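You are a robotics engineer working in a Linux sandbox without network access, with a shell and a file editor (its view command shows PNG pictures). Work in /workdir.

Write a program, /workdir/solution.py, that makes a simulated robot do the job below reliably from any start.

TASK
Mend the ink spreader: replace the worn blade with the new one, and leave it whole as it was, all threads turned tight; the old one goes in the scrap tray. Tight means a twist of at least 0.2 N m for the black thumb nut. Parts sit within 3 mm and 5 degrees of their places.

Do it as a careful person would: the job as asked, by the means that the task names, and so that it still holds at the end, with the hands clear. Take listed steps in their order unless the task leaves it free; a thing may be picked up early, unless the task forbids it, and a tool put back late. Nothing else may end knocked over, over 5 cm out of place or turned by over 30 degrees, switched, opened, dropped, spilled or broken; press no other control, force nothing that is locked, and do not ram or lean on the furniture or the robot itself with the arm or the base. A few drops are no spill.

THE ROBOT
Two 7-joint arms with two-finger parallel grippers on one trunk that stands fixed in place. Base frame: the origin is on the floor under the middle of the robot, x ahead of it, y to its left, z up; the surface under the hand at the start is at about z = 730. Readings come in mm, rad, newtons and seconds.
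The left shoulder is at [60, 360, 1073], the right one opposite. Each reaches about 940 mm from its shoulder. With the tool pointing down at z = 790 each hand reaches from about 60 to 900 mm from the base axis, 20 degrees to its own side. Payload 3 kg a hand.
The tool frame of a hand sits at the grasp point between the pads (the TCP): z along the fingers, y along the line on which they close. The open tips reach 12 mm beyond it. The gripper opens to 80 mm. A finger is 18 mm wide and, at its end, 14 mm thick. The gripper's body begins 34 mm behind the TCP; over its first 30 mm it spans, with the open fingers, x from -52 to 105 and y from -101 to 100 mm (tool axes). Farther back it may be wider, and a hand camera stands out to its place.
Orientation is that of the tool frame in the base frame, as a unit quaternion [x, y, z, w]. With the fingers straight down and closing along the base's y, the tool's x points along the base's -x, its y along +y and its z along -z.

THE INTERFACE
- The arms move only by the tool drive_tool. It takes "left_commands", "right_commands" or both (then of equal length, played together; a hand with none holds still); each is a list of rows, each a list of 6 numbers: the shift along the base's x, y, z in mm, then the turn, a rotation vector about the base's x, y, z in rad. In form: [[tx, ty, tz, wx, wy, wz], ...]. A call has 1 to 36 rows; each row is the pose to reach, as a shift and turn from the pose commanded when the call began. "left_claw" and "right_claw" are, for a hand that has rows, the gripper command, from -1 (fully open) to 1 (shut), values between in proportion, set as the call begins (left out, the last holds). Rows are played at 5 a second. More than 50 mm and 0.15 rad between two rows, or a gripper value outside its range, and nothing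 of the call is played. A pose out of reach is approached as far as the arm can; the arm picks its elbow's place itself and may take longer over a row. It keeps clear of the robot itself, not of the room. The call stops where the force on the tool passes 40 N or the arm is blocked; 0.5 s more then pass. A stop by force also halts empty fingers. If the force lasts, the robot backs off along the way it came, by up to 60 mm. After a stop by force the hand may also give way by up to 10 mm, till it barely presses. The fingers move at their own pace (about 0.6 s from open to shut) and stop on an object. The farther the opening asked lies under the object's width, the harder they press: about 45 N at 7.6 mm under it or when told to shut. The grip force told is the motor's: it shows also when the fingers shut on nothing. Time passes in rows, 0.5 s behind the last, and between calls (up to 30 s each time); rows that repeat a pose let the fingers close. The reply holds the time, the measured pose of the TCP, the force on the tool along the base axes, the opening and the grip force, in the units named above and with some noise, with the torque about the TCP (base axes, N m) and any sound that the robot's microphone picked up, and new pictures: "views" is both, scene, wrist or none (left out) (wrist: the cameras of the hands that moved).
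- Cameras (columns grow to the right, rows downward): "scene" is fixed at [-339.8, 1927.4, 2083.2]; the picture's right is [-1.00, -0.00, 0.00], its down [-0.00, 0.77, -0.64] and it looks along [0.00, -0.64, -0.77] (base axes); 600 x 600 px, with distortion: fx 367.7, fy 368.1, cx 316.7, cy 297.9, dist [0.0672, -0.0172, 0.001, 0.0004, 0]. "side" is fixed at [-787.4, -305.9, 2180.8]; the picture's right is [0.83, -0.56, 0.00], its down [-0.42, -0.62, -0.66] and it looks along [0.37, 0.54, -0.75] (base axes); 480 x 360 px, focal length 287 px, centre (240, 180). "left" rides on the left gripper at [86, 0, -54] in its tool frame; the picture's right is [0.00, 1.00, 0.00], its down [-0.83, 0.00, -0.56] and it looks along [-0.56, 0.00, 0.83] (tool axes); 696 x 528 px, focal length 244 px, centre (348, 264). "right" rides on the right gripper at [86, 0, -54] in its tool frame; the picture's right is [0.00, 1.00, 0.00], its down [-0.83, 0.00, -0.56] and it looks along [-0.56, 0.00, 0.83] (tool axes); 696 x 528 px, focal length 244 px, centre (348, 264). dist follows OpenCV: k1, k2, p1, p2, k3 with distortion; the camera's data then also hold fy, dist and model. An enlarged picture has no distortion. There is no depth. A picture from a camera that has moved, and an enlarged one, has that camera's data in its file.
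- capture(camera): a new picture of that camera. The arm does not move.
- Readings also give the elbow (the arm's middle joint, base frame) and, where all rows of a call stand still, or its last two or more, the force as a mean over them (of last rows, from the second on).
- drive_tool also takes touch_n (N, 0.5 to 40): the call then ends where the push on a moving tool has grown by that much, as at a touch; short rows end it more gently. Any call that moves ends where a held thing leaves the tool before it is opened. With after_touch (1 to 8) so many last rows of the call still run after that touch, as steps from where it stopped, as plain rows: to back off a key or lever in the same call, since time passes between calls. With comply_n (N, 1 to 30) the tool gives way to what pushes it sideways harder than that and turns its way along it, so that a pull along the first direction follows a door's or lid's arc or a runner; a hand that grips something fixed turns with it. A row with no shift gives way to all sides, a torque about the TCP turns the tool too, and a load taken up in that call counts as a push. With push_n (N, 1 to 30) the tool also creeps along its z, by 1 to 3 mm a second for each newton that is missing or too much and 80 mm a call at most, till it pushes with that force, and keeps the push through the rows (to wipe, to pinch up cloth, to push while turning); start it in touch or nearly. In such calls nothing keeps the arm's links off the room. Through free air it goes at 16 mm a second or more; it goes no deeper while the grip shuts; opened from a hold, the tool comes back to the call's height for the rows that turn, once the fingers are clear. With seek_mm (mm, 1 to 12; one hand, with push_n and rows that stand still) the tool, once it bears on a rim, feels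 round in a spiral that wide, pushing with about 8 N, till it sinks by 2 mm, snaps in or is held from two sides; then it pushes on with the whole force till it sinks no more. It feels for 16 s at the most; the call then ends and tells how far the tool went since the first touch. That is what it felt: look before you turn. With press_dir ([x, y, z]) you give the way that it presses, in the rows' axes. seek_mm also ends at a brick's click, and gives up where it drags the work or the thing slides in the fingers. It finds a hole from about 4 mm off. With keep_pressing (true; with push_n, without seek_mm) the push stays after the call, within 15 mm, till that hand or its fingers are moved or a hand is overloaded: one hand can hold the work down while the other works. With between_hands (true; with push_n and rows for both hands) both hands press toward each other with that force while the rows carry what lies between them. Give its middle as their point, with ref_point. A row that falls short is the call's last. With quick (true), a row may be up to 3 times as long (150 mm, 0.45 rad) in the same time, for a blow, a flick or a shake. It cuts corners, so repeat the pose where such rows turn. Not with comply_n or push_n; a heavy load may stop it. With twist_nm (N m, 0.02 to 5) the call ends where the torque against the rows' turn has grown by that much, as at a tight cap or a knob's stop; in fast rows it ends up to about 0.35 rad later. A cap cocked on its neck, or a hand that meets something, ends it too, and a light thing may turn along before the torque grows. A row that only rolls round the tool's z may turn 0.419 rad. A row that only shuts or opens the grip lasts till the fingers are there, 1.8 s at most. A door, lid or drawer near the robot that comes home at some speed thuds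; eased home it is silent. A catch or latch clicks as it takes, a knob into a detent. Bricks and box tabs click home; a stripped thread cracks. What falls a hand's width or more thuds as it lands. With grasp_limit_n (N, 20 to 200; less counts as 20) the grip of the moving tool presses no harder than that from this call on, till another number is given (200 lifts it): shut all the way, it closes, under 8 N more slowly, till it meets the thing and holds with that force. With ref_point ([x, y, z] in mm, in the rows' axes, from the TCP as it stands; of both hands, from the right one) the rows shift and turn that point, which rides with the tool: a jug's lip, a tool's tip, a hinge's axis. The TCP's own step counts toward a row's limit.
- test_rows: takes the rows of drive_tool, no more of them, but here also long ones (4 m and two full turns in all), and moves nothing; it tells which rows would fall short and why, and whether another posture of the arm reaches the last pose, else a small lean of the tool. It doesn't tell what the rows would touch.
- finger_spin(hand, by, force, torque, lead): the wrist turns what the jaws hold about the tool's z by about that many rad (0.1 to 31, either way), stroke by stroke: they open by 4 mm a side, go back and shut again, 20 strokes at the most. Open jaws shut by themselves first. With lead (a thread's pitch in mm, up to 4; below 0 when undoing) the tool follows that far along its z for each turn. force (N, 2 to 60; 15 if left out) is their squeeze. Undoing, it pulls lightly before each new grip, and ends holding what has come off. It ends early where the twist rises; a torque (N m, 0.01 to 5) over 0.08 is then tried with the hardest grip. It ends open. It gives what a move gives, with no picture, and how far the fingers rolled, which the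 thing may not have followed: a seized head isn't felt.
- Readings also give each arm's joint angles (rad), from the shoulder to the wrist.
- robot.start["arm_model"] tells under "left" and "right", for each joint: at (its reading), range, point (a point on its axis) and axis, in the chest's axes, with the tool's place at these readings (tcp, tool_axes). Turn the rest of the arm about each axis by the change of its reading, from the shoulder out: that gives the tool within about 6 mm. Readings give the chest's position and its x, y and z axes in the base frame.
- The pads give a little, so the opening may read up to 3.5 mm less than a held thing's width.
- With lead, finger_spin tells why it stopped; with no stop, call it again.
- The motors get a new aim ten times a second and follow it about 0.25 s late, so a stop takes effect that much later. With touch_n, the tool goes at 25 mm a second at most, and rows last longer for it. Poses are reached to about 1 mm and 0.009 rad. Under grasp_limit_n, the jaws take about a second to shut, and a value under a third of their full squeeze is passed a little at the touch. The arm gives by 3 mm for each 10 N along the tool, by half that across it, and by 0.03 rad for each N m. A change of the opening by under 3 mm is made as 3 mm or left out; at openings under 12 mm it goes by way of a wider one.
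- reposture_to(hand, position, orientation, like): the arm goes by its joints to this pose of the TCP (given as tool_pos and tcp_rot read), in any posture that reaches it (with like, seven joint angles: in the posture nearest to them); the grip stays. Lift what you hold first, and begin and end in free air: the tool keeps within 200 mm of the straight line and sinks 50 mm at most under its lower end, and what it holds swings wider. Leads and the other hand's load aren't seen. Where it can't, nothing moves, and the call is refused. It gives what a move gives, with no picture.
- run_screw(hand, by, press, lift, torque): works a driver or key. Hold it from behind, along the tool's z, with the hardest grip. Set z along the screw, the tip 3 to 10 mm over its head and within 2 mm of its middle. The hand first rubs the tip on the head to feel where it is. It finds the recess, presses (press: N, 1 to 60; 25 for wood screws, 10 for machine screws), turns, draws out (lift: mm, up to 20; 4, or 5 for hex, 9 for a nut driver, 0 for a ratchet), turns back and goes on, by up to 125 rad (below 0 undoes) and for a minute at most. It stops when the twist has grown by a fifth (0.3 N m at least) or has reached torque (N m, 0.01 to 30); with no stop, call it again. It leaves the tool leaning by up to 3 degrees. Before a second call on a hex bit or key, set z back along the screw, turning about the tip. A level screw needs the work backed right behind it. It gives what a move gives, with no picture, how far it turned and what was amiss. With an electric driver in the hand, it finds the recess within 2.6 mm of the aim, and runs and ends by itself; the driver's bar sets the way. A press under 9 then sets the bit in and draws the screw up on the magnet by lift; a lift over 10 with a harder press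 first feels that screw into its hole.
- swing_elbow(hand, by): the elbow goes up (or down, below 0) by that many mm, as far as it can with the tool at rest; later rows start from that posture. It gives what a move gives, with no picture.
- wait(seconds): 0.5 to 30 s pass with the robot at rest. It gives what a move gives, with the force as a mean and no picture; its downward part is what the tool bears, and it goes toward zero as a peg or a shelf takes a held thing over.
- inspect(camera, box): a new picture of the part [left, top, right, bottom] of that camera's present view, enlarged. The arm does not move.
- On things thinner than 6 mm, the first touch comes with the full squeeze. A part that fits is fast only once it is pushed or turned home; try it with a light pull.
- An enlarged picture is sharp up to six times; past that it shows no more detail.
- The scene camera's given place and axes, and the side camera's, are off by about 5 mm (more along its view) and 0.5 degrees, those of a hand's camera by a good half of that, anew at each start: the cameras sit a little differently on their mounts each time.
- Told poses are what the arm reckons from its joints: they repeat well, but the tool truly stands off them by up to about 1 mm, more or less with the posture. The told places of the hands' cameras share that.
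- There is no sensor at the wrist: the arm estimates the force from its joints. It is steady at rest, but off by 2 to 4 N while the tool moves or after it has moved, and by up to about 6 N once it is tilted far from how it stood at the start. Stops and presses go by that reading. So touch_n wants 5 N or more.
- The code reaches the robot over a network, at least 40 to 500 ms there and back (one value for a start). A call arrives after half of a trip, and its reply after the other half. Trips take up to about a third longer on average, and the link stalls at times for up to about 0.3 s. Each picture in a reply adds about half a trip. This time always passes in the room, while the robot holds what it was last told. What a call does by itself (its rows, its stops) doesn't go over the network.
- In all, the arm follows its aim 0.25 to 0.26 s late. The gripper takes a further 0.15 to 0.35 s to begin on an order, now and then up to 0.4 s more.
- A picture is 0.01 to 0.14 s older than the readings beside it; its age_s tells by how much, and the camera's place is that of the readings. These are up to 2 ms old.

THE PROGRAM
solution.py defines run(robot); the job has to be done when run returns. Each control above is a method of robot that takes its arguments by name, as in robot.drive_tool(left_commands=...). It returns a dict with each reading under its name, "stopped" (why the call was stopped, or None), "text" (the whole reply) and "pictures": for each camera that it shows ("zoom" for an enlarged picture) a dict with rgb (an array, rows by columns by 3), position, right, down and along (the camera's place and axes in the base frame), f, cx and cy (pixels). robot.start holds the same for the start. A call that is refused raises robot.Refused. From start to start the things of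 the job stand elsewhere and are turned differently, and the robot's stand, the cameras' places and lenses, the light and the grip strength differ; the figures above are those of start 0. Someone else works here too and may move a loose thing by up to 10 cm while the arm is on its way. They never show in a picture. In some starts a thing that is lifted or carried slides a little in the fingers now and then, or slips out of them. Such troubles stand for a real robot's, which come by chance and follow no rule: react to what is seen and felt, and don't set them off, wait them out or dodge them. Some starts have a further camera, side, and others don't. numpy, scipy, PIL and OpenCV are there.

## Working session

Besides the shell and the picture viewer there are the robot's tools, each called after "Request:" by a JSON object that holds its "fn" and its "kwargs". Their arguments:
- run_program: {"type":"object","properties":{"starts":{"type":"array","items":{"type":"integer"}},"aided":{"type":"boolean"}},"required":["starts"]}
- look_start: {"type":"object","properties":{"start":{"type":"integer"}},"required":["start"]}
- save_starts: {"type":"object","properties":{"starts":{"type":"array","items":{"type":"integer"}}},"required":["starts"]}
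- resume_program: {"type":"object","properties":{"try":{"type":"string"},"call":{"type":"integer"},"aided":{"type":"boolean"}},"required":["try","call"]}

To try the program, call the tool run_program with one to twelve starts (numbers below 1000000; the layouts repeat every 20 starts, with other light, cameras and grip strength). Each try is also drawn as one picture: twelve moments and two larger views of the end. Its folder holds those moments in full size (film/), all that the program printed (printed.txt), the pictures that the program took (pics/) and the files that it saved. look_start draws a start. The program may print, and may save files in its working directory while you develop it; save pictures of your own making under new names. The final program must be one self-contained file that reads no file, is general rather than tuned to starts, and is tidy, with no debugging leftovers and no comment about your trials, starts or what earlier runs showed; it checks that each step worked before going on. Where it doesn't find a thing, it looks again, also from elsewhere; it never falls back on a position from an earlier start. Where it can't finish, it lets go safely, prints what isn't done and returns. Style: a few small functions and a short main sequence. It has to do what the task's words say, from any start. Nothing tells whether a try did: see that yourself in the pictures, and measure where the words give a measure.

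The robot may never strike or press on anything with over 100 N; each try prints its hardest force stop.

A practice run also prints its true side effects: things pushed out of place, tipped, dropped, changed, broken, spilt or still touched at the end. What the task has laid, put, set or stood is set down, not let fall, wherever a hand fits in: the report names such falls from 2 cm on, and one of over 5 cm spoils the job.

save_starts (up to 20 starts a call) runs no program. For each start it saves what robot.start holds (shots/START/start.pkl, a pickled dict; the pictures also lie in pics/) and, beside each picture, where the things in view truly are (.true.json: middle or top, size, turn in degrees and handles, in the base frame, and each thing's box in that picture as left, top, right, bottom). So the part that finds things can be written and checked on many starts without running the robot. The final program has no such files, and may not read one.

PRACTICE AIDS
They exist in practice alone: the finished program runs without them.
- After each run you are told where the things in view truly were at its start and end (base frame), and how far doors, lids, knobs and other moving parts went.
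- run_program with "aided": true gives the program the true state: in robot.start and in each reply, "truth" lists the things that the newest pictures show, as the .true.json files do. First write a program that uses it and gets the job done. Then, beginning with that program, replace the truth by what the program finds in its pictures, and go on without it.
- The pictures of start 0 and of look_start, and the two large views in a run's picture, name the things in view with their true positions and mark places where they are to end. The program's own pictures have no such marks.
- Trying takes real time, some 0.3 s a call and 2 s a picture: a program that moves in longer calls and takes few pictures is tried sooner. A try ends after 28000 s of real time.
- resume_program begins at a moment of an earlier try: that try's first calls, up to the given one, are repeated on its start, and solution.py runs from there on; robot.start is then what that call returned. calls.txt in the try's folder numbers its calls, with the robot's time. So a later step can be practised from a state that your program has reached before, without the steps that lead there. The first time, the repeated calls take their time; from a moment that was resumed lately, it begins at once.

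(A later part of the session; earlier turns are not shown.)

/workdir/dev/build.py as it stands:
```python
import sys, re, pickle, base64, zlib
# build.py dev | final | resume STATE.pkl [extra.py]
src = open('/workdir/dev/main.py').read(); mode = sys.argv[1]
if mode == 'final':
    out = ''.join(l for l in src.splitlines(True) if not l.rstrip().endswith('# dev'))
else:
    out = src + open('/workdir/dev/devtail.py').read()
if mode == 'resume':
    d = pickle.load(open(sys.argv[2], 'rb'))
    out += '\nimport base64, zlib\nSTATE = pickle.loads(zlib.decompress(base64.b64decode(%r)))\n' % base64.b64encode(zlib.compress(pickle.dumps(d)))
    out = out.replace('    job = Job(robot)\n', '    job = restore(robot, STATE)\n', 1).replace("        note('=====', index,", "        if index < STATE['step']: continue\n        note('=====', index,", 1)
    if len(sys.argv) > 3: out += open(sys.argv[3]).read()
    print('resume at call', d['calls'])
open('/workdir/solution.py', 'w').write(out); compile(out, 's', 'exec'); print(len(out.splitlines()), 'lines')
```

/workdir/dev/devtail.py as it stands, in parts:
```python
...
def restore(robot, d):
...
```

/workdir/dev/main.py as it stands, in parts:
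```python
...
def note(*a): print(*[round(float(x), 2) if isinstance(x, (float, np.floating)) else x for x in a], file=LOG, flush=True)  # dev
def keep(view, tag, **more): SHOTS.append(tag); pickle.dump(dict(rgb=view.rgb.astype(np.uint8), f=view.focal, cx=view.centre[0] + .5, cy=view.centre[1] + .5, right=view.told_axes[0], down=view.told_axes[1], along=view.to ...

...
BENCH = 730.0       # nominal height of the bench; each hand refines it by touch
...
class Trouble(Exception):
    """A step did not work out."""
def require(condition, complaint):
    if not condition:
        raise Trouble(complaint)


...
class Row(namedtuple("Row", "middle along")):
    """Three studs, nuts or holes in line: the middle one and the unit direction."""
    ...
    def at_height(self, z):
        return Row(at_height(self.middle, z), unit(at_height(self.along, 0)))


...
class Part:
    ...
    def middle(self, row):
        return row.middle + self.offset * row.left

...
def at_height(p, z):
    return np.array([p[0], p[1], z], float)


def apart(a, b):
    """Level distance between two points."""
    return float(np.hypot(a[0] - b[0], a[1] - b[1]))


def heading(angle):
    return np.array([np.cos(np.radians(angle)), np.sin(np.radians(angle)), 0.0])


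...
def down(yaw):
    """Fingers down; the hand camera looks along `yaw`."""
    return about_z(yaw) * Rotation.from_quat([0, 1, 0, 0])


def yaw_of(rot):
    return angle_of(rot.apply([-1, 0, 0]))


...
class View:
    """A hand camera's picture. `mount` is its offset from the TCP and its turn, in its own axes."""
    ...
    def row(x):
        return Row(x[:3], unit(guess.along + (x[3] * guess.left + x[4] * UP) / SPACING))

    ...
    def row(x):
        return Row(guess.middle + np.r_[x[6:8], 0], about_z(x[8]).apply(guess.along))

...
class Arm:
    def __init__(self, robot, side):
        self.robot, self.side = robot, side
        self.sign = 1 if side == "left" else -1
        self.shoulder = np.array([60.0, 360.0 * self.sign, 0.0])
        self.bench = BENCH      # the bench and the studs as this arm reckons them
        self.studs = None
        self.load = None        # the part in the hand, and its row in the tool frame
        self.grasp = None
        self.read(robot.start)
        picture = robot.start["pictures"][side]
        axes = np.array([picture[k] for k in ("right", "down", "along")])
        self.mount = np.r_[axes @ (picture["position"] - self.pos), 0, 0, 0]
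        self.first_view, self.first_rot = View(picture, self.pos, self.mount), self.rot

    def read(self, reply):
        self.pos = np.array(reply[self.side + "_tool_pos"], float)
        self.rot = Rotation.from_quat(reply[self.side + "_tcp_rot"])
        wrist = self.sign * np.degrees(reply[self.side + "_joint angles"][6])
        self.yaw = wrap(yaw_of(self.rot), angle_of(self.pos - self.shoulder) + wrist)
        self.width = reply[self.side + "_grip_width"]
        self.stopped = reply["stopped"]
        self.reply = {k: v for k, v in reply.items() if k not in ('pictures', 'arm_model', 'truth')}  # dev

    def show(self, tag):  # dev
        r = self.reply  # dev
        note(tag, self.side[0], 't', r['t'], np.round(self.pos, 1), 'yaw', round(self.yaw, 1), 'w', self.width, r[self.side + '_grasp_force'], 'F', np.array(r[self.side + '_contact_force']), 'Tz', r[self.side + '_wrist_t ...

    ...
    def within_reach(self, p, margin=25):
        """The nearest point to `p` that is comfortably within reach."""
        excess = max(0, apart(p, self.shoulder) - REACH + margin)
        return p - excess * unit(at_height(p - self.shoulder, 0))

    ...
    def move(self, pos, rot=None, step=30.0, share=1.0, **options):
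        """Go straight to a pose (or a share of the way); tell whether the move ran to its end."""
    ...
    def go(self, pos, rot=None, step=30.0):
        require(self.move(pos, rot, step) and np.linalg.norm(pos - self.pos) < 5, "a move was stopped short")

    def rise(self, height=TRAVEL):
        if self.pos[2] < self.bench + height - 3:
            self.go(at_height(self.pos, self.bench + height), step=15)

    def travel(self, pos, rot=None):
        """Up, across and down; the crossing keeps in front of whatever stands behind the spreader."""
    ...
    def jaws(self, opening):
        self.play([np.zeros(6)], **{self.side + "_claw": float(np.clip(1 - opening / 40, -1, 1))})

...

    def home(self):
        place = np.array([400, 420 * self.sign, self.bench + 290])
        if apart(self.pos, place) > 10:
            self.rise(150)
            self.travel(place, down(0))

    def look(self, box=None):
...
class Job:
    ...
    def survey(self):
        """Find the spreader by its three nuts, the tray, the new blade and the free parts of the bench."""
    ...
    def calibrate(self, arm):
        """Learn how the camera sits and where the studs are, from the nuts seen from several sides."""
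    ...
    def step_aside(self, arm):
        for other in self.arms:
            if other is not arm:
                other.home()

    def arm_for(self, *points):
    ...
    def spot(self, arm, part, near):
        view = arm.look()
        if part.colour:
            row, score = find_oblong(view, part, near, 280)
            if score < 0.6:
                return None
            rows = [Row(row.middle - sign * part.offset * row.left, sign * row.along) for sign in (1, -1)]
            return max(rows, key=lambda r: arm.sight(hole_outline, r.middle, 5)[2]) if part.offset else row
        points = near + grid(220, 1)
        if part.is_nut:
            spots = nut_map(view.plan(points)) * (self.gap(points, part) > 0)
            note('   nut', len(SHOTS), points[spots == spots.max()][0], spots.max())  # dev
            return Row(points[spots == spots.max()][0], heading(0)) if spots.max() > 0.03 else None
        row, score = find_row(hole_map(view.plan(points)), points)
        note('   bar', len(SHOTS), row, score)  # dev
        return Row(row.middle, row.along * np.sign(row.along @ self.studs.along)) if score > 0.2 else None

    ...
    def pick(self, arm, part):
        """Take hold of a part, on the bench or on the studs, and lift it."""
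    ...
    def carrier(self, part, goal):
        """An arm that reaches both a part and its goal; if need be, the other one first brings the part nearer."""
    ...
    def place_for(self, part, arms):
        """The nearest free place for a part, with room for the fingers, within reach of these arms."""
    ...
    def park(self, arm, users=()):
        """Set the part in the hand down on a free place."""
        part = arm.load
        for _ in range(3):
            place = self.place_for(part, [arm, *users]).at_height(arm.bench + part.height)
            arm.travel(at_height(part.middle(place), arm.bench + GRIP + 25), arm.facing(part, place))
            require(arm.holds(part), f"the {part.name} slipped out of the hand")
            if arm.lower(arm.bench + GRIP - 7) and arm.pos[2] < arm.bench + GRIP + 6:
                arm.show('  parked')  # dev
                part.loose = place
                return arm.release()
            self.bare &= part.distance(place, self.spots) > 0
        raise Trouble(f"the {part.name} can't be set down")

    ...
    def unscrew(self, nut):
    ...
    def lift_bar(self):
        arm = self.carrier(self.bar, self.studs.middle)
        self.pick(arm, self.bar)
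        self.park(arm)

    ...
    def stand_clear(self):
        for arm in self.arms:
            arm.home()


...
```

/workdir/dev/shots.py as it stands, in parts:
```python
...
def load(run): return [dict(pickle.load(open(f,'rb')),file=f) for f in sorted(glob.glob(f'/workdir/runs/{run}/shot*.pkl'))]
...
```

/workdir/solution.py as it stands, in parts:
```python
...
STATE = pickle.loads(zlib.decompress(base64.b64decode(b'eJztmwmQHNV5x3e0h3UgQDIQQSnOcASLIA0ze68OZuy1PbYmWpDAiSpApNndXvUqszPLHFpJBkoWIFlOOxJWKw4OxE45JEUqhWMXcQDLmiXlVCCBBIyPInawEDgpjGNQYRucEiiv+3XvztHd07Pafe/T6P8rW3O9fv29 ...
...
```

```bash
cd /workdir; sed 's/np.float64//g; s/array//g' runs/022_start50/log.txt | cut -c1-260
```

```text
right 400 20 az 48 [(-210, [((0.5), 7.8, (0.5), None, ([ 2.2,  1.4, -1.4,  2.2,  1.5,  1.4,  2.1]))]), (210, [((0.4), -8.3, (0.1), None, ([-0.5,  1.4,  1.4,  2.2, -1.5,  1.3, -3.6]))])]
right 465 20 az 43 [(-200, [((2.6), 0.9, (0.1), None, ([ 2. ,  1.4, -1.4,  2.1,  1.5,  1.4,  2.1]))]), (210, [((1.5), -10.4, (0.4), None, ([-0.5,  1.6,  1.5,  2.1, -1.6,  1.5, -3.6]))])]
right 450 -150 az 28 [(-210, [((0.7), 5.1, (0.5), None, ([ 2. ,  1.4, -1.4,  2.5,  1.5,  1.3,  2.1]))]), (210, [((0.9), -4.7, (0.3), None, ([-1. ,  1.4,  1.4,  2.5, -1.6,  1.4, -3.6]))])]
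right 440 -330 az 5 [(-210, [((0.8), 2.5, (0.7), None, ([ 1.8,  1.3, -1.4,  2.6,  1.5,  1.2,  2.1]))]), (210, [((1.8), -2.6, (0.9), None, ([-1.6,  1.3,  1.4,  2.6, -1.5,  1.2, -3.6]))])]
right 600 -300 az 6 [(-210, [((0.9), 10.1, (0.1), None, ([ 1.4,  1.5, -1.5,  2.1,  1.6,  1.4,  2.1]))]), (210, [((1.0), -9.9, (0.3), None, ([-1.2,  1.4,  1.4,  2.1, -1.5,  1.4, -3.6]))])]
right 600 0 az 34 [(-200, [((0.4), 7.3, (0.1), None, ([ 1.6,  1.5, -1.5,  1.7,  1.6,  1.5,  2.1]))]), (200, [((0.3), -7.2, (0.2), None, ([-0.5,  1.5,  1.5,  1.7, -1.6,  1.5, -3.6]))])]
right 600 170 az 44 [(-190, [((0.7), 10.0, (0.2), None, ([ 1.5,  1.6, -1.5,  1.1,  1.6,  1.5,  2.1]))]), (190, [((0.6), -10.2, (0.2), None, ([ 0.1,  1.6,  1.5,  1.1, -1.5,  1.5, -3.6]))])]
right 700 -200 az 14 [(-200, [((0.4), 8.3, (0.1), None, ([ 1.3,  1.6, -1.5,  1.7,  1.6,  1.5,  2.1]))]), (200, [((1.2), -8.4, (0.1), None, ([-0.8,  1.5,  1.4,  1.7, -1.5,  1.4, -3.6]))])]
right 700 60 az 33 [(-190, [((0.7), 11.4, (0.4), None, ([ 1.2,  1.6, -1.5,  1.1,  1.6,  1.5,  2.1]))]), (190, [((0.9), -11.6, (0.2), None, ([-0.1,  1.6,  1.5,  1.1, -1.6,  1.5, -3.6]))])]
left 465 -20 az -43 [(-210, [((0.7), -10.5, (0.3), None, ([ 2. ,  1.5, -1.5,  2.1,  1.6,  1.5,  2.1]))]), (210, [((0.6), 10.4, (0.2), None, ([-0.5,  1.5,  1.5,  2.1, -1.6,  1.5, -3.6]))])]
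left 450 -150 az -53 [(-200, [((0.6), -6.8, (0.1), None, ([ 2. ,  1.5, -1.5,  1.8,  1.6,  1.5,  2.1]))]), (200, [((0.9), 7.0, (0.0), None, ([-0.1,  1.5,  1.4,  1.7, -1.5,  1.4, -3.6]))])]
left 600 -170 az -44 [(-190, [((0.5), -10.0, (0.3), None, ([ 1.5,  1.6, -1.5,  1.1,  1.6,  1.5,  2.1]))]), (190, [((0.8), 10.0, (0.1), None, ([ 0.1,  1.6,  1.5,  1.1, -1.5,  1.5, -3.6]))])]
```

```bash
cd /workdir; python3 - <<'EOF'
p='dev/main.py'; s=open(p).read()
a='''        require(self.move(pos, rot, step) and np.linalg.norm(pos - self.pos) < 5, "a move was stopped short")
'''
b='''        was = self.yaw, self.pos  # dev
        free = self.move(pos, rot, step)
        if np.linalg.norm(pos - self.pos) > 3 or rot and (rot * self.rot.inv()).magnitude() > 0.03: note('  SHORT of', pos, rot and yaw_of(rot), 'from', was, self.reply[self.side + '_joint angles']); self.show('  ')  # dev
        require(free and np.linalg.norm(pos - self.pos) < 5, "a move was stopped short")
'''
assert a in s; s=s.replace(a,b).replace("or rot and (rot","or rot is not None and (rot").replace("pos, rot and yaw_of(rot)","pos, rot is not None and yaw_of(rot)"); open(p,'w').write(s)
EOF
cat > dev/x_stop.py <<'EOF'
TRIES = 2
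def _stop(self, *a): raise SystemExit
Job.screw_on = lambda self, nut: require(False, 'end')
EOF
python3 dev/build.py resume runs/021_start50/state08.pkl dev/x_stop.py
```

```text
resume at call 273
976 lines
```

Request:
{"fn": "resume_program", "kwargs": {"try": "021_start50", "call": 273}}

```text
start 50: the program ran to its end; ended at 818 s after 232 calls; force stops 0; side effects: none; picture: runs/023_start50/film.png
truly, at the start (base frame, mm): new blade middle [467.0, 20.0, 734.0], turned 86.0 degrees; long clamp bar middle [581.0, -10.0, 768.0], turned -90.0 degrees; black thumb nut middle [581.0, 55.0, 780.0], turned -90.0 degrees; black thumb nut middle [581.0, -10.0, 780.0], turned -90.0 degrees; black thumb nut middle [581.0, -75.0, 780.0], turned -90.0 degrees; worn blade middle [568.0, -10.0, 758.0], turned -90.0 degrees; blade scrap top [629.0, 277.0, 734.0], turned -102.0 degrees; scrap tray middle [629.0, 277.0, 742.0], turned -102.0 degrees; drop block middle [550.0, 440.0, 742.0], turned -100.0 degrees; squeegee handle middle [615.0, -10.0, 760.0], turned -90.0 degrees; squeegee leaflet middle [868.0, -101.0, 863.0], turned -98.0 degrees; letter t block middle [655.0, 445.0, 742.0], turned 80.0 degrees; red lock middle [445.0, 490.0, 740.0], turned -75.0 degrees
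truly, at the end (base frame, mm): new blade middle [568.0, -8.0, 758.0], turned -90.0 degrees; long clamp bar middle [580.0, -9.0, 768.0], turned -90.0 degrees; black thumb nut middle [505.0, 87.0, 737.0], turned -1.0 degrees; black thumb nut middle [401.0, -33.0, 737.0], turned -95.0 degrees; black thumb nut middle [502.0, -101.0, 737.0], turned -94.0 degrees; worn blade middle [630.0, 279.0, 738.0], turned -12.0 degrees; blade scrap top [629.0, 277.0, 734.0], turned -102.0 degrees; red lock middle [445.0, 490.0, 740.0], turned -75.0 degrees; drop block middle [550.0, 440.0, 742.0], turned -100.0 degrees; letter r block middle [445.0, 600.0, 742.0], turned -165.0 degrees; red thumb nut middle [480.0, -585.0, 737.0], turned -90.0 degrees; red thumb nut middle [545.0, -585.0, 737.0], turned -90.0 degrees; letter t block middle [655.0, 445.0, 742.0], turned 80.0 degrees; corner guide middle [495.0, -660.0, 738.0], turned 4.0 degrees; scrap tray middle [629.0, 277.0, 742.0], turned -102.0 degrees; corner guide middle [577.0, -660.0, 738.0], turned -85.0 degrees
retry: fit_strip the clamp bar does not go down on the studs
retry: <lambda> end
retry: <lambda> end
Stopped while screwing nut 1 on: end. Not done: screwing nut 1 on; screwing nut 3 on; screwing nut 2 on
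```

```bash
cd /workdir; grep -v "match\|settle" runs/023_start50/log.txt | cut -c1-260 | head -30
```

```text
===== 8 fitting the new blade calls 273
    oblong 43 new blade [466.03  20.41 739.  ] 85.5 0.91
   studs [-0.37  0.62  0.  ] [-0.06 -0.    0.  ] 0.05
   measure new blade [ 1.05 -0.94  0.  ] [ 0.26 -0.02  0.  ] 0.02
  at grip r t 594.1 [466.8  19.6 745.3] yaw 265.5 w 63.9 0.1 F [ 1.4  1.5 -1.7] Tz -0.03 q [-0.2  1.   2.  -3.1]  
   measure new blade [ 0.3   0.1  -0.03] [ 0.02 -0.   -0.03] 0.09
  lifted r t 602.6 [466.6  20.1 775.6] yaw 265.4 w 49.5 39.0 F [ 1.  -0.7 -3.6] Tz -0.15 q [-0.3  1.   2.1 -3.1]  
   measure new blade [0.57 0.29 0.1 ] [-0.03 -0.   -0.02] 0.02
  seated r t 627.7 [567.6  -8.6 769.4] yaw 89.9 w 49.5 39.2 F [-0.8 -3.   4.5] Tz -0.01 q [-0.   0.6  1.9 -0.5]  
   seat error [-0.17  0.99 -0.13]
  SHORT of [567.6  -8.6 818.1] False from (np.float64(89.91884520773127), array([567.6,  -8.6, 769.5])) [-0.052, 0.74, 0.686, 1.916, -0.695, 0.737, -0.525]
   r t 631.5 [567.6  -9.7 814.6] yaw 89.9 w 57.6 0.1 F [ 2.1 -0.8 -1.1] Tz -0.06 q [-0.1  0.7  1.9 -0.5]  
===== 9 fitting the clamp bar calls 345
   bar 64 Row(middle=array([ 458. , -170. ,  740.1]), along=array([1.  , 0.01, 0.  ])) 1.07
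   studs [-0.32  0.03  0.  ] [-0.02 -0.    0.  ] 0.17
   measure clamp bar [ 0.16  0.34 -0.05] [ 0.   -0.21 -0.04] 0.19
  at grip r t 683.2 [ 458.5 -169.5  745.4] yaw 0.5 w 36.0 0.0 F [ 3.3 -0.5 -1.2] Tz 0.08 q [-0.2  0.5  2.5  1.1]  
   measure clamp bar [-0.06  0.16 -0.04] [-0.    0.01 -0.05] 0.16
  lifted r t 691.2 [ 458.6 -169.4  775.2] yaw 0.5 w 21.9 39.1 F [ 1.5 -0.4 -2.6] Tz 0.05 q [-0.3  0.6  2.5  1. ]  
   measure clamp bar [ 0.08 -0.17 -3.05] [-0.21 -0.01 -1.03] 0.31
  seated r t 712.9 [580.5  -8.6 787.5] yaw 90.4 w 21.6 39.0 F [ 2.3  0.5 -1.2] Tz -0.03 q [-0.2  0.8  1.8 -0.4] stopped in row 11 (right hand): TOUCH 
   seat error [0.05 0.68 6.  ]
TROUBLE the clamp bar does not go down on the studs
  parked r t 722.8 [459.9  -9.8 748.5] yaw 89.8 w 21.6 39.0 F [ 2.7 -2.3 -1.7] Tz 0.02 q [-0.1  0.8  2.1 -0.1] stopped in row 14 (right hand): TOUCH 
   bar 84 Row(middle=array([460. , -11. , 740.1]), along=array([0., 1., 0.])) 1.04
   studs [0.16 0.07 0.  ] [0.05 0.   0.  ] 0.17
   measure clamp bar [-0.01  0.03 -0.05] [ 0.2  -0.   -0.05] 0.2
  at grip r t 775.0 [459.3 -10.6 745.9] yaw 90.0 w 35.7 0.1 F [ 1.8  0.2 -1.5] Tz -0.03 q [-0.2  0.8  2.1 -0.1]  
   measure clamp bar [-0.02  0.33 -0.05] [ 0.07 -0.   -0.05] 0.16
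  lifted r t 782.9 [459.7 -10.7 775.8] yaw 90.0 w 21.6 39.2 F [ 2.1 -0.3 -1.6] Tz 0.02 q [-0.2  0.9  2.2 -0.2]  
```

```bash
cd /workdir; awk '$1>=318 && $1<=372' runs/021_start50/calls.txt | awk '{printf "%s:%s:%s ", $1,$2,substr($4,1,3)}'; cat > dev/x_50.py <<'EOF'

def _run(robot):
    job = restore(robot, STATE)
    r = robot.wait(seconds=0.5)
    for arm in job.arms: arm.read(r); arm.show('now')
    arm = job.arms[1]
    job.new.loose = Row(np.array([451.33, 22.33, 739.]), heading(86.0))
    try: job.pick(arm, job.new)
    except Trouble as t: note(t)
    for i in range(4): arm.read(robot.wait(seconds=1)); arm.show('wait')
EOF
python3 dev/build.py resume runs/021_start50/state08.pkl dev/x_50.py
```

```text
318:590.8:dri 319:591.8:dri 320:592.9:dri 321:594.1:dri 322:595.1:dri 323:599.4:dri 324:600.5:wai 325:600.7:ins 326:602.0:wai 327:602.1:ins 328:603.4:wai 329:603.5:ins 330:605.4:dri 331:607.9:dri 332:609.3:dri 333:609.8:dri 334:611.0:wai 335:611.1:cap 336:613.0:dri 337:621.0:dri 338:622.0:dri 339:622.9:dri 340:626.5:dri 341:627.7:wai 342:627.8:cap 343:629.3:wai 344:629.4:ins 345:630.7:wai 346:631.0:ins 347:634.8:dri 348:636.2:dri 349:640.6:dri 350:641.8:wai 351:641.9:ins 352:643.2:wai 353:643.3:ins 354:644.6:wai 355:644.7:ins 356:647.0:dri 357:648.2:wai 358:648.4:ins 359:649.6:wai 360:649.7:ins 361:651.0:wai 362:651.1:ins 363:653.5:dri 364:654.6:wai 365:654.8:ins 366:656.0:wai 367:656.2:ins 368:657.4:wai 369:657.7:ins 370:659.4:dri 371:665.5:dri 372:666.6:wai resume at call 273
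983 lines
```

Request:
{"fn": "resume_program", "kwargs": {"try": "021_start50", "call": 369}}

```text
start 50: the program ran to its end; ended at 679 s after 15 calls; force stops 0; side effects: none; picture: runs/024_start50/film.png
truly, at the start (base frame, mm): new blade middle [467.0, 20.0, 734.0], turned 86.0 degrees; long clamp bar middle [581.0, -10.0, 768.0], turned -90.0 degrees; black thumb nut middle [581.0, 55.0, 780.0], turned -90.0 degrees; black thumb nut middle [581.0, -10.0, 780.0], turned -90.0 degrees; black thumb nut middle [581.0, -75.0, 780.0], turned -90.0 degrees; worn blade middle [568.0, -10.0, 758.0], turned -90.0 degrees; blade scrap top [629.0, 277.0, 734.0], turned -102.0 degrees; scrap tray middle [629.0, 277.0, 742.0], turned -102.0 degrees; drop block middle [550.0, 440.0, 742.0], turned -100.0 degrees; squeegee handle middle [615.0, -10.0, 760.0], turned -90.0 degrees; squeegee leaflet middle [868.0, -101.0, 863.0], turned -98.0 degrees; letter t block middle [655.0, 445.0, 742.0], turned 80.0 degrees; red lock middle [445.0, 490.0, 740.0], turned -75.0 degrees
truly, at the end (base frame, mm): new blade middle [496.0, 7.0, 747.0], turned 58.0 degrees; long clamp bar middle [458.0, -169.0, 735.0], turned -180.0 degrees; black thumb nut middle [505.0, 87.0, 738.0], turned -1.0 degrees; black thumb nut middle [401.0, -33.0, 737.0], turned -95.0 degrees; black thumb nut middle [502.0, -101.0, 737.0], turned -94.0 degrees; worn blade middle [630.0, 279.0, 738.0], turned -12.0 degrees; blade scrap top [629.0, 277.0, 734.0], turned -102.0 degrees; squeegee handle middle [615.0, -9.0, 760.0], turned -90.0 degrees; scrap tray middle [629.0, 277.0, 742.0], turned -102.0 degrees; red lock middle [445.0, 490.0, 740.0], turned -75.0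 degrees; drop block middle [550.0, 440.0, 742.0], turned -100.0 degrees; letter r block middle [445.0, 600.0, 742.0], turned -165.0 degrees; letter t block middle [655.0, 445.0, 742.0], turned 80.0 degrees; letter n block middle [440.0, 720.0, 742.0], turned -82.0 degrees; squeegee leaflet middle [868.0, -101.0, 863.0], turned -98.0 degrees
```

```bash
cd /workdir; grep -v "match\|settle" runs/024_start50/log.txt | cut -c1-260 | head -30
```

```text
now l t 660.7 [ 401.2  420.6 1052.3] yaw -0.1 w 80.1 0.1 F [ 2.   1.6 -0.5] Tz -0.18 q [ 0.6 -0.7  2.7  0.3]  
now r t 660.7 [605.2 -17.3 818.1] yaw 6.5 w 79.8 0.1 F [ 1.   0.4 -0.7] Tz -0.08 q [-2.   2.5  1.8  0. ]  
the new blade is not where it should be
wait r t 673.6 [438.8  22.9 777.2] yaw 85.7 w 63.9 0.0 F [-0.4 -0.8 -1.6] Tz -0.01 q [-1.7  2.6  2.2 -1.2]  
wait r t 675.3 [438.8  22.9 777.2] yaw 85.7 w 63.9 0.1 F [-0.5 -0.8 -1.6] Tz -0.02 q [-1.7  2.6  2.2 -1.2]  
wait r t 677.0 [438.8  22.9 777.2] yaw 85.7 w 63.9 0.0 F [-0.4 -0.7 -1.5] Tz -0.02 q [-1.7  2.6  2.2 -1.2]  
wait r t 678.6 [438.8  22.9 777.2] yaw 85.7 w 63.9 0.1 F [-0.4 -0.7 -1.6] Tz -0.01 q [-1.7  2.6  2.2 -1.2]  
```

```bash
cd /workdir; python3 - <<'EOF'
import glob,re,numpy as np
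for d in sorted(glob.glob('runs/017*')+glob.glob('runs/02[01]*')):
    q=np.array([m.split() for m in re.findall(r' q \[(.*?)\]',open(d+'/log.txt').read())],float)
    print(d[9:], np.abs(q[:,:2]).max(0), end='; ')
EOF
echo; ls runs/021_start50/film | head -14; python3 - <<'EOF'
import cv2,glob,numpy as np
f=sorted(glob.glob('/workdir/runs/021_start50/film/*'))
print(f[-4:]); 
EOF
tail -3 runs/021_start50/calls.txt; ls runs/021_start50/pics | tail -3; cat runs/021_start50/pics/372*.json runs/021_start50/pics/373*.json 2>/dev/null | head -c 900
```

```text
start1 [0.7 0.7]; start12 [1.  0.7]; start13 [1.8 2.3]; start17 [1.9 2.3]; start20 [0.7 0.4]; start22 [2.  2.4]; start23 [2.  2.5]; start24 [0.7 0.6]; start25 [0.6 0.6]; start26 [0.6 0.4]; start28 [0.5 0.8]; start29 [1.9 2.6]; start30 [1.7 2.5]; start31 [0.7 0.6]; start34 [0.6 0.7]; start39 [0.8 0.6]; start27 [0.8 0.6]; start35 [0.7 0.8]; start36 [0.9 0.8]; start38 [0.7 0.6]; start40 [0.7 0.4]; start41 [0.7 0.7]; start42 [2.  2.4]; start43 [1.8 2.5]; start45 [0.7 0.6]; start46 [0.6 0.6]; start50 [1.  1.1]; start54 [0.6 0.7]; 
00_0s.png
01_45s.png
02_74s.png
03_111s.png
04_138s.png
05_201s.png
06_253s.png
07_359s.png
08_454s.png
09_621s.png
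10_730s.png
11_837s.png
['/workdir/runs/021_start50/film/08_454s.png', '/workdir/runs/021_start50/film/09_621s.png', '/workdir/runs/021_start50/film/10_730s.png', '/workdir/runs/021_start50/film/11_837s.png']
484 827.7 s capture
485 829.6 s drive_tool
486 837.1 s drive_tool
531_zoom.png
535_right.json
535_right.png
{"position": [474.0, 106.4, 800.4], "right": [0.9971, -0.0756, -0.0051], "down": [-0.0598, -0.8261, 0.5603], "along": [-0.0466, -0.5585, -0.8283], "f": 1462.4, "cx": 528.0, "cy": -234.0, "age_s": 0.023}
```

```bash
cd /workdir/dev; python3 -c "
import shots, numpy as np
S=shots.load('021_start50')
for s in S[59:76]:
    if s['tag']=='look': print(s['file'][-7:-4], s['tool'], np.round(s['right'],2), np.round(s['along'],2))
"; grep -n "  at grip\|  parked\|=====" ../runs/021_start42/log.txt | cut -c1-140 | head -24
```

```text
061 [467.3  19.1 818.2] [ 1.   -0.08 -0.  ] [-0.05 -0.56 -0.83]
062 [436.8  19.5 929.6] [0. 1. 0.] [ 0.56  0.   -0.83]
074 [475.1  19.1 818.7] [ 0.89 -0.45  0.02] [-0.24 -0.51 -0.82]
075 [434.8  22.  930.7] [0. 1. 0.] [ 0.56  0.   -0.83]
1:===== 0 finding the spreader calls 0
28:===== 1 finding the studs with the left hand calls 12
42:===== 2 finding the studs with the right hand calls 30
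56:===== 3 taking nut 1 off calls 49
72:  parked r t 213.0 [ 602.5 -150.9  745.3] yaw 0.2 w 26.6 35.2 F [-0.3  0.4  1.3] Tz -0.17 q [0.2 0.1 2.  0.5] stopped in row 16 (right ha
73:===== 4 taking nut 3 off calls 114
89:  parked l t 336.9 [602.7  31.7 744.1] yaw 0.5 w 26.9 34.9 F [-0.7 -1.3  0.4] Tz 0.07 q [ 0.7 -0.1  1.8  0.4] stopped in row 16 (left han
90:===== 5 taking nut 2 off calls 178
106:  parked r t 465.8 [602.5 -57.8 745.7] yaw 0.1 w 26.7 34.7 F [-1.5 -0.7  0.6] Tz -0.15 q [0.3 0.2 1.9 0.7] stopped in row 15 (right hand
107:===== 6 taking the clamp bar off calls 244
109:  at grip r t 482.9 [681.3 -59.4 777.8] yaw 89.8 w 36.6 0.0 F [-1.  -0.3  1.9] Tz -0.05 q [ 0.1  0.4  1.6 -0.8]  
111:  parked r t 495.0 [542.4 -58.  745. ] yaw 89.8 w 21.8 35.9 F [-2.  -0.7  1.1] Tz -0.1 q [ 0.1  0.4  2.1 -0.6] stopped in row 16 (right 
112:===== 7 putting the worn blade in the scrap tray calls 261
115:  at grip l t 525.1 [667.9 -59.3 768.9] yaw -89.7 w 64.0 0.2 F [ 0.1 -0.4  0.1] Tz -0.11 q [ 0.6  0.   1.3 -0.9]  
119:===== 8 fitting the new blade calls 289
132:  at grip r t 597.8 [ 594.3 -323.9  745.4] yaw -0.3 w 64.0 0.2 F [-1.3 -0.8  1.4] Tz -0.06 q [-0.4  0.4  2.2  0.5]  
145:===== 9 fitting the clamp bar calls 361
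156:  at grip r t 677.0 [542.2 -57.2 745.6] yaw 90.0 w 35.5 0.0 F [-1.9 -1.3  1.3] Tz -0.12 q [-0.2  0.7  2.  -0.4]  
169:===== 10 screwing nut 1 on calls 432
176:  at grip r t 740.7 [ 602.  -150.6  745.5] yaw 0.2 w 41.4 0.0 F [-0.6 -0.4  1.3] Tz -0.09 q [-0.2  0.5  2.   0.8]  
204:===== 11 screwing nut 3 on calls 548
211:  at grip l t 944.2 [601.3  31.5 745.1] yaw -0.1 w 41.6 0.1 F [ 0.  -1.4  0.2] Tz 0.05 q [ 0.7 -0.1  1.8  0.4]  
239:===== 12 screwing nut 2 on calls 672
246:  at grip r t 1133.0 [602.1 -57.8 745.7] yaw -0.1 w 41.9 0.1 F [-2.   0.3  2.2] Tz 0.05 q [-1.9  2.4  1.8 -0.1]  
```

```bash
cd /workdir; python3 - <<'EOF'
p='dev/main.py'; s=open(p).read()
def rep(a,b,n=1):
    global s
    assert s.count(a)>=1, a
    s=s.replace(a,b) if n==0 else s.replace(a,b,n)
rep('''        self.read(robot.start)
''','''        self.read(robot.start)
        self.first_joints = self.joints
''')
rep('''        wrist = self.sign * np.degrees(reply[self.side + "_joint angles"][6])
''','''        self.joints = [float(angle) for angle in reply[self.side + "_joint angles"]]
        wrist = self.sign * np.degrees(self.joints[6])
''')
rep('''    def home(self):
        place = np.array([400, 420 * self.sign, self.bench + 290])
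        if apart(self.pos, place) > 10:
            self.rise(150)
            self.travel(place, down(0))
''','''    def is_wound(self):
        """Whether the shoulder has wandered round, which costs the hand much of its turn."""
        return abs(self.joints[2]) > 1.7

    def home(self):
        """Out of the other arm's way, and back into the usual posture."""
        place = np.array([400, 420 * self.sign, self.bench + 290])
        if apart(self.pos, place) > 10:
            self.rise(150)
            self.travel(place, down(0))
        if self.is_wound():
            self.show('  wound')  # dev
            self.read(self.robot.reposture_to(hand=self.side, position=place.tolist(),
                                              orientation=down(0).as_quat().tolist(), like=self.first_joints))
            self.show('  unwound')  # dev
''')
rep('''        for other in self.arms:
            if other is not arm:
                other.home()
''','''        for other in self.arms:
            if other is not arm or other.is_wound():
                other.home()
''')
rep('''row.along * np.sign(row.along @ self.studs.along))''','''row.along * np.sign(row.along @ part.loose.along))''')
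a=s.index("        was = self.yaw, self.pos  # dev"); b=s.index("    def rise(")
s=s[:a]+'''        for _ in range(3):
            require(self.move(pos, rot, step), "a move was stopped")
            if np.linalg.norm(pos - self.pos) < 4 and (rot is None or (rot * self.rot.inv()).magnitude() < 0.05):
                return
            note('  SHORT of', pos, rot is not None and yaw_of(rot), self.joints); self.show('  ')  # dev
        raise Trouble("a place is out of reach")

'''+s[b:]
open(p,'w').write(s)
EOF
cat > dev/x_drop.py <<'EOF'

import random
def _run(robot):
    job = Job(robot); rnd = random.Random(int(robot.start['right_tool_pos'][0] * 1000) + int(job.arms[0].first_view.rgb.sum()))
    job.survey()
    for arm in job.arms: job.calibrate(arm)
    def drop(arm, goal):
        part = arm.load; arm.rise()
        share = rnd.choice([0, 0, 0.1, 0.2, 0.35]); way = at_height(goal - arm.pos, 0)
        if share: arm.go(arm.pos + share * way)
        arm.jaws(part.width + 4); robot.wait(seconds=1); arm.load = None
        arm.jaws(80); arm.travel(arm.within_reach(at_height(job.studs.middle + [-40, 0, 0], 900)), down(0))
        r = robot.capture(camera=arm.side); keep(View(r['pictures'][arm.side], arm.pos, arm.mount), 'drop')
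        name = {'thumb nut': 'black thumb nut', 'clamp bar': 'long clamp bar'}.get(part.name, part.name)
        note('DROP', part.name, part.stud, 'moved', round(share * np.linalg.norm(way)), [(np.round(np.array(t['centre']) - job.studs.middle).tolist(), t['yaw'], t['tilt']) for t in r['truth'] if t['name'] == name])
        return r
    real_park = job.park
    which = rnd.choice(['nuts', 'strips'])
    try:
        if which == 'nuts':
            job.park = lambda arm, users=(): drop(arm, job.place_for(arm.load, [arm]).middle)
        for nut in job.nuts: job.unscrew(nut)
        if which == 'strips':
            part = rnd.choice([job.bar, job.worn])
            if part is job.worn: job.lift_bar()
            for i in range(6):
                goal = job.tray.loose.middle if part is job.worn else job.place_for(part, job.arms[:1]).middle
                arm = job.carrier(part, goal); job.pick(arm, part); r = drop(arm, goal)
                t = [t for t in r['truth'] if t['name'].endswith(part.name)][0]
                if t['centre'][2] > BENCH + part.seat + 7 or apart(t['centre'], part.middle(job.studs)) > 3: break
    except Trouble as t: note('TROUBLE', t)
    job.stand_clear()
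EOF
python3 dev/build.py dev; cat dev/x_drop.py >> solution.py
```

```text
983 lines
```

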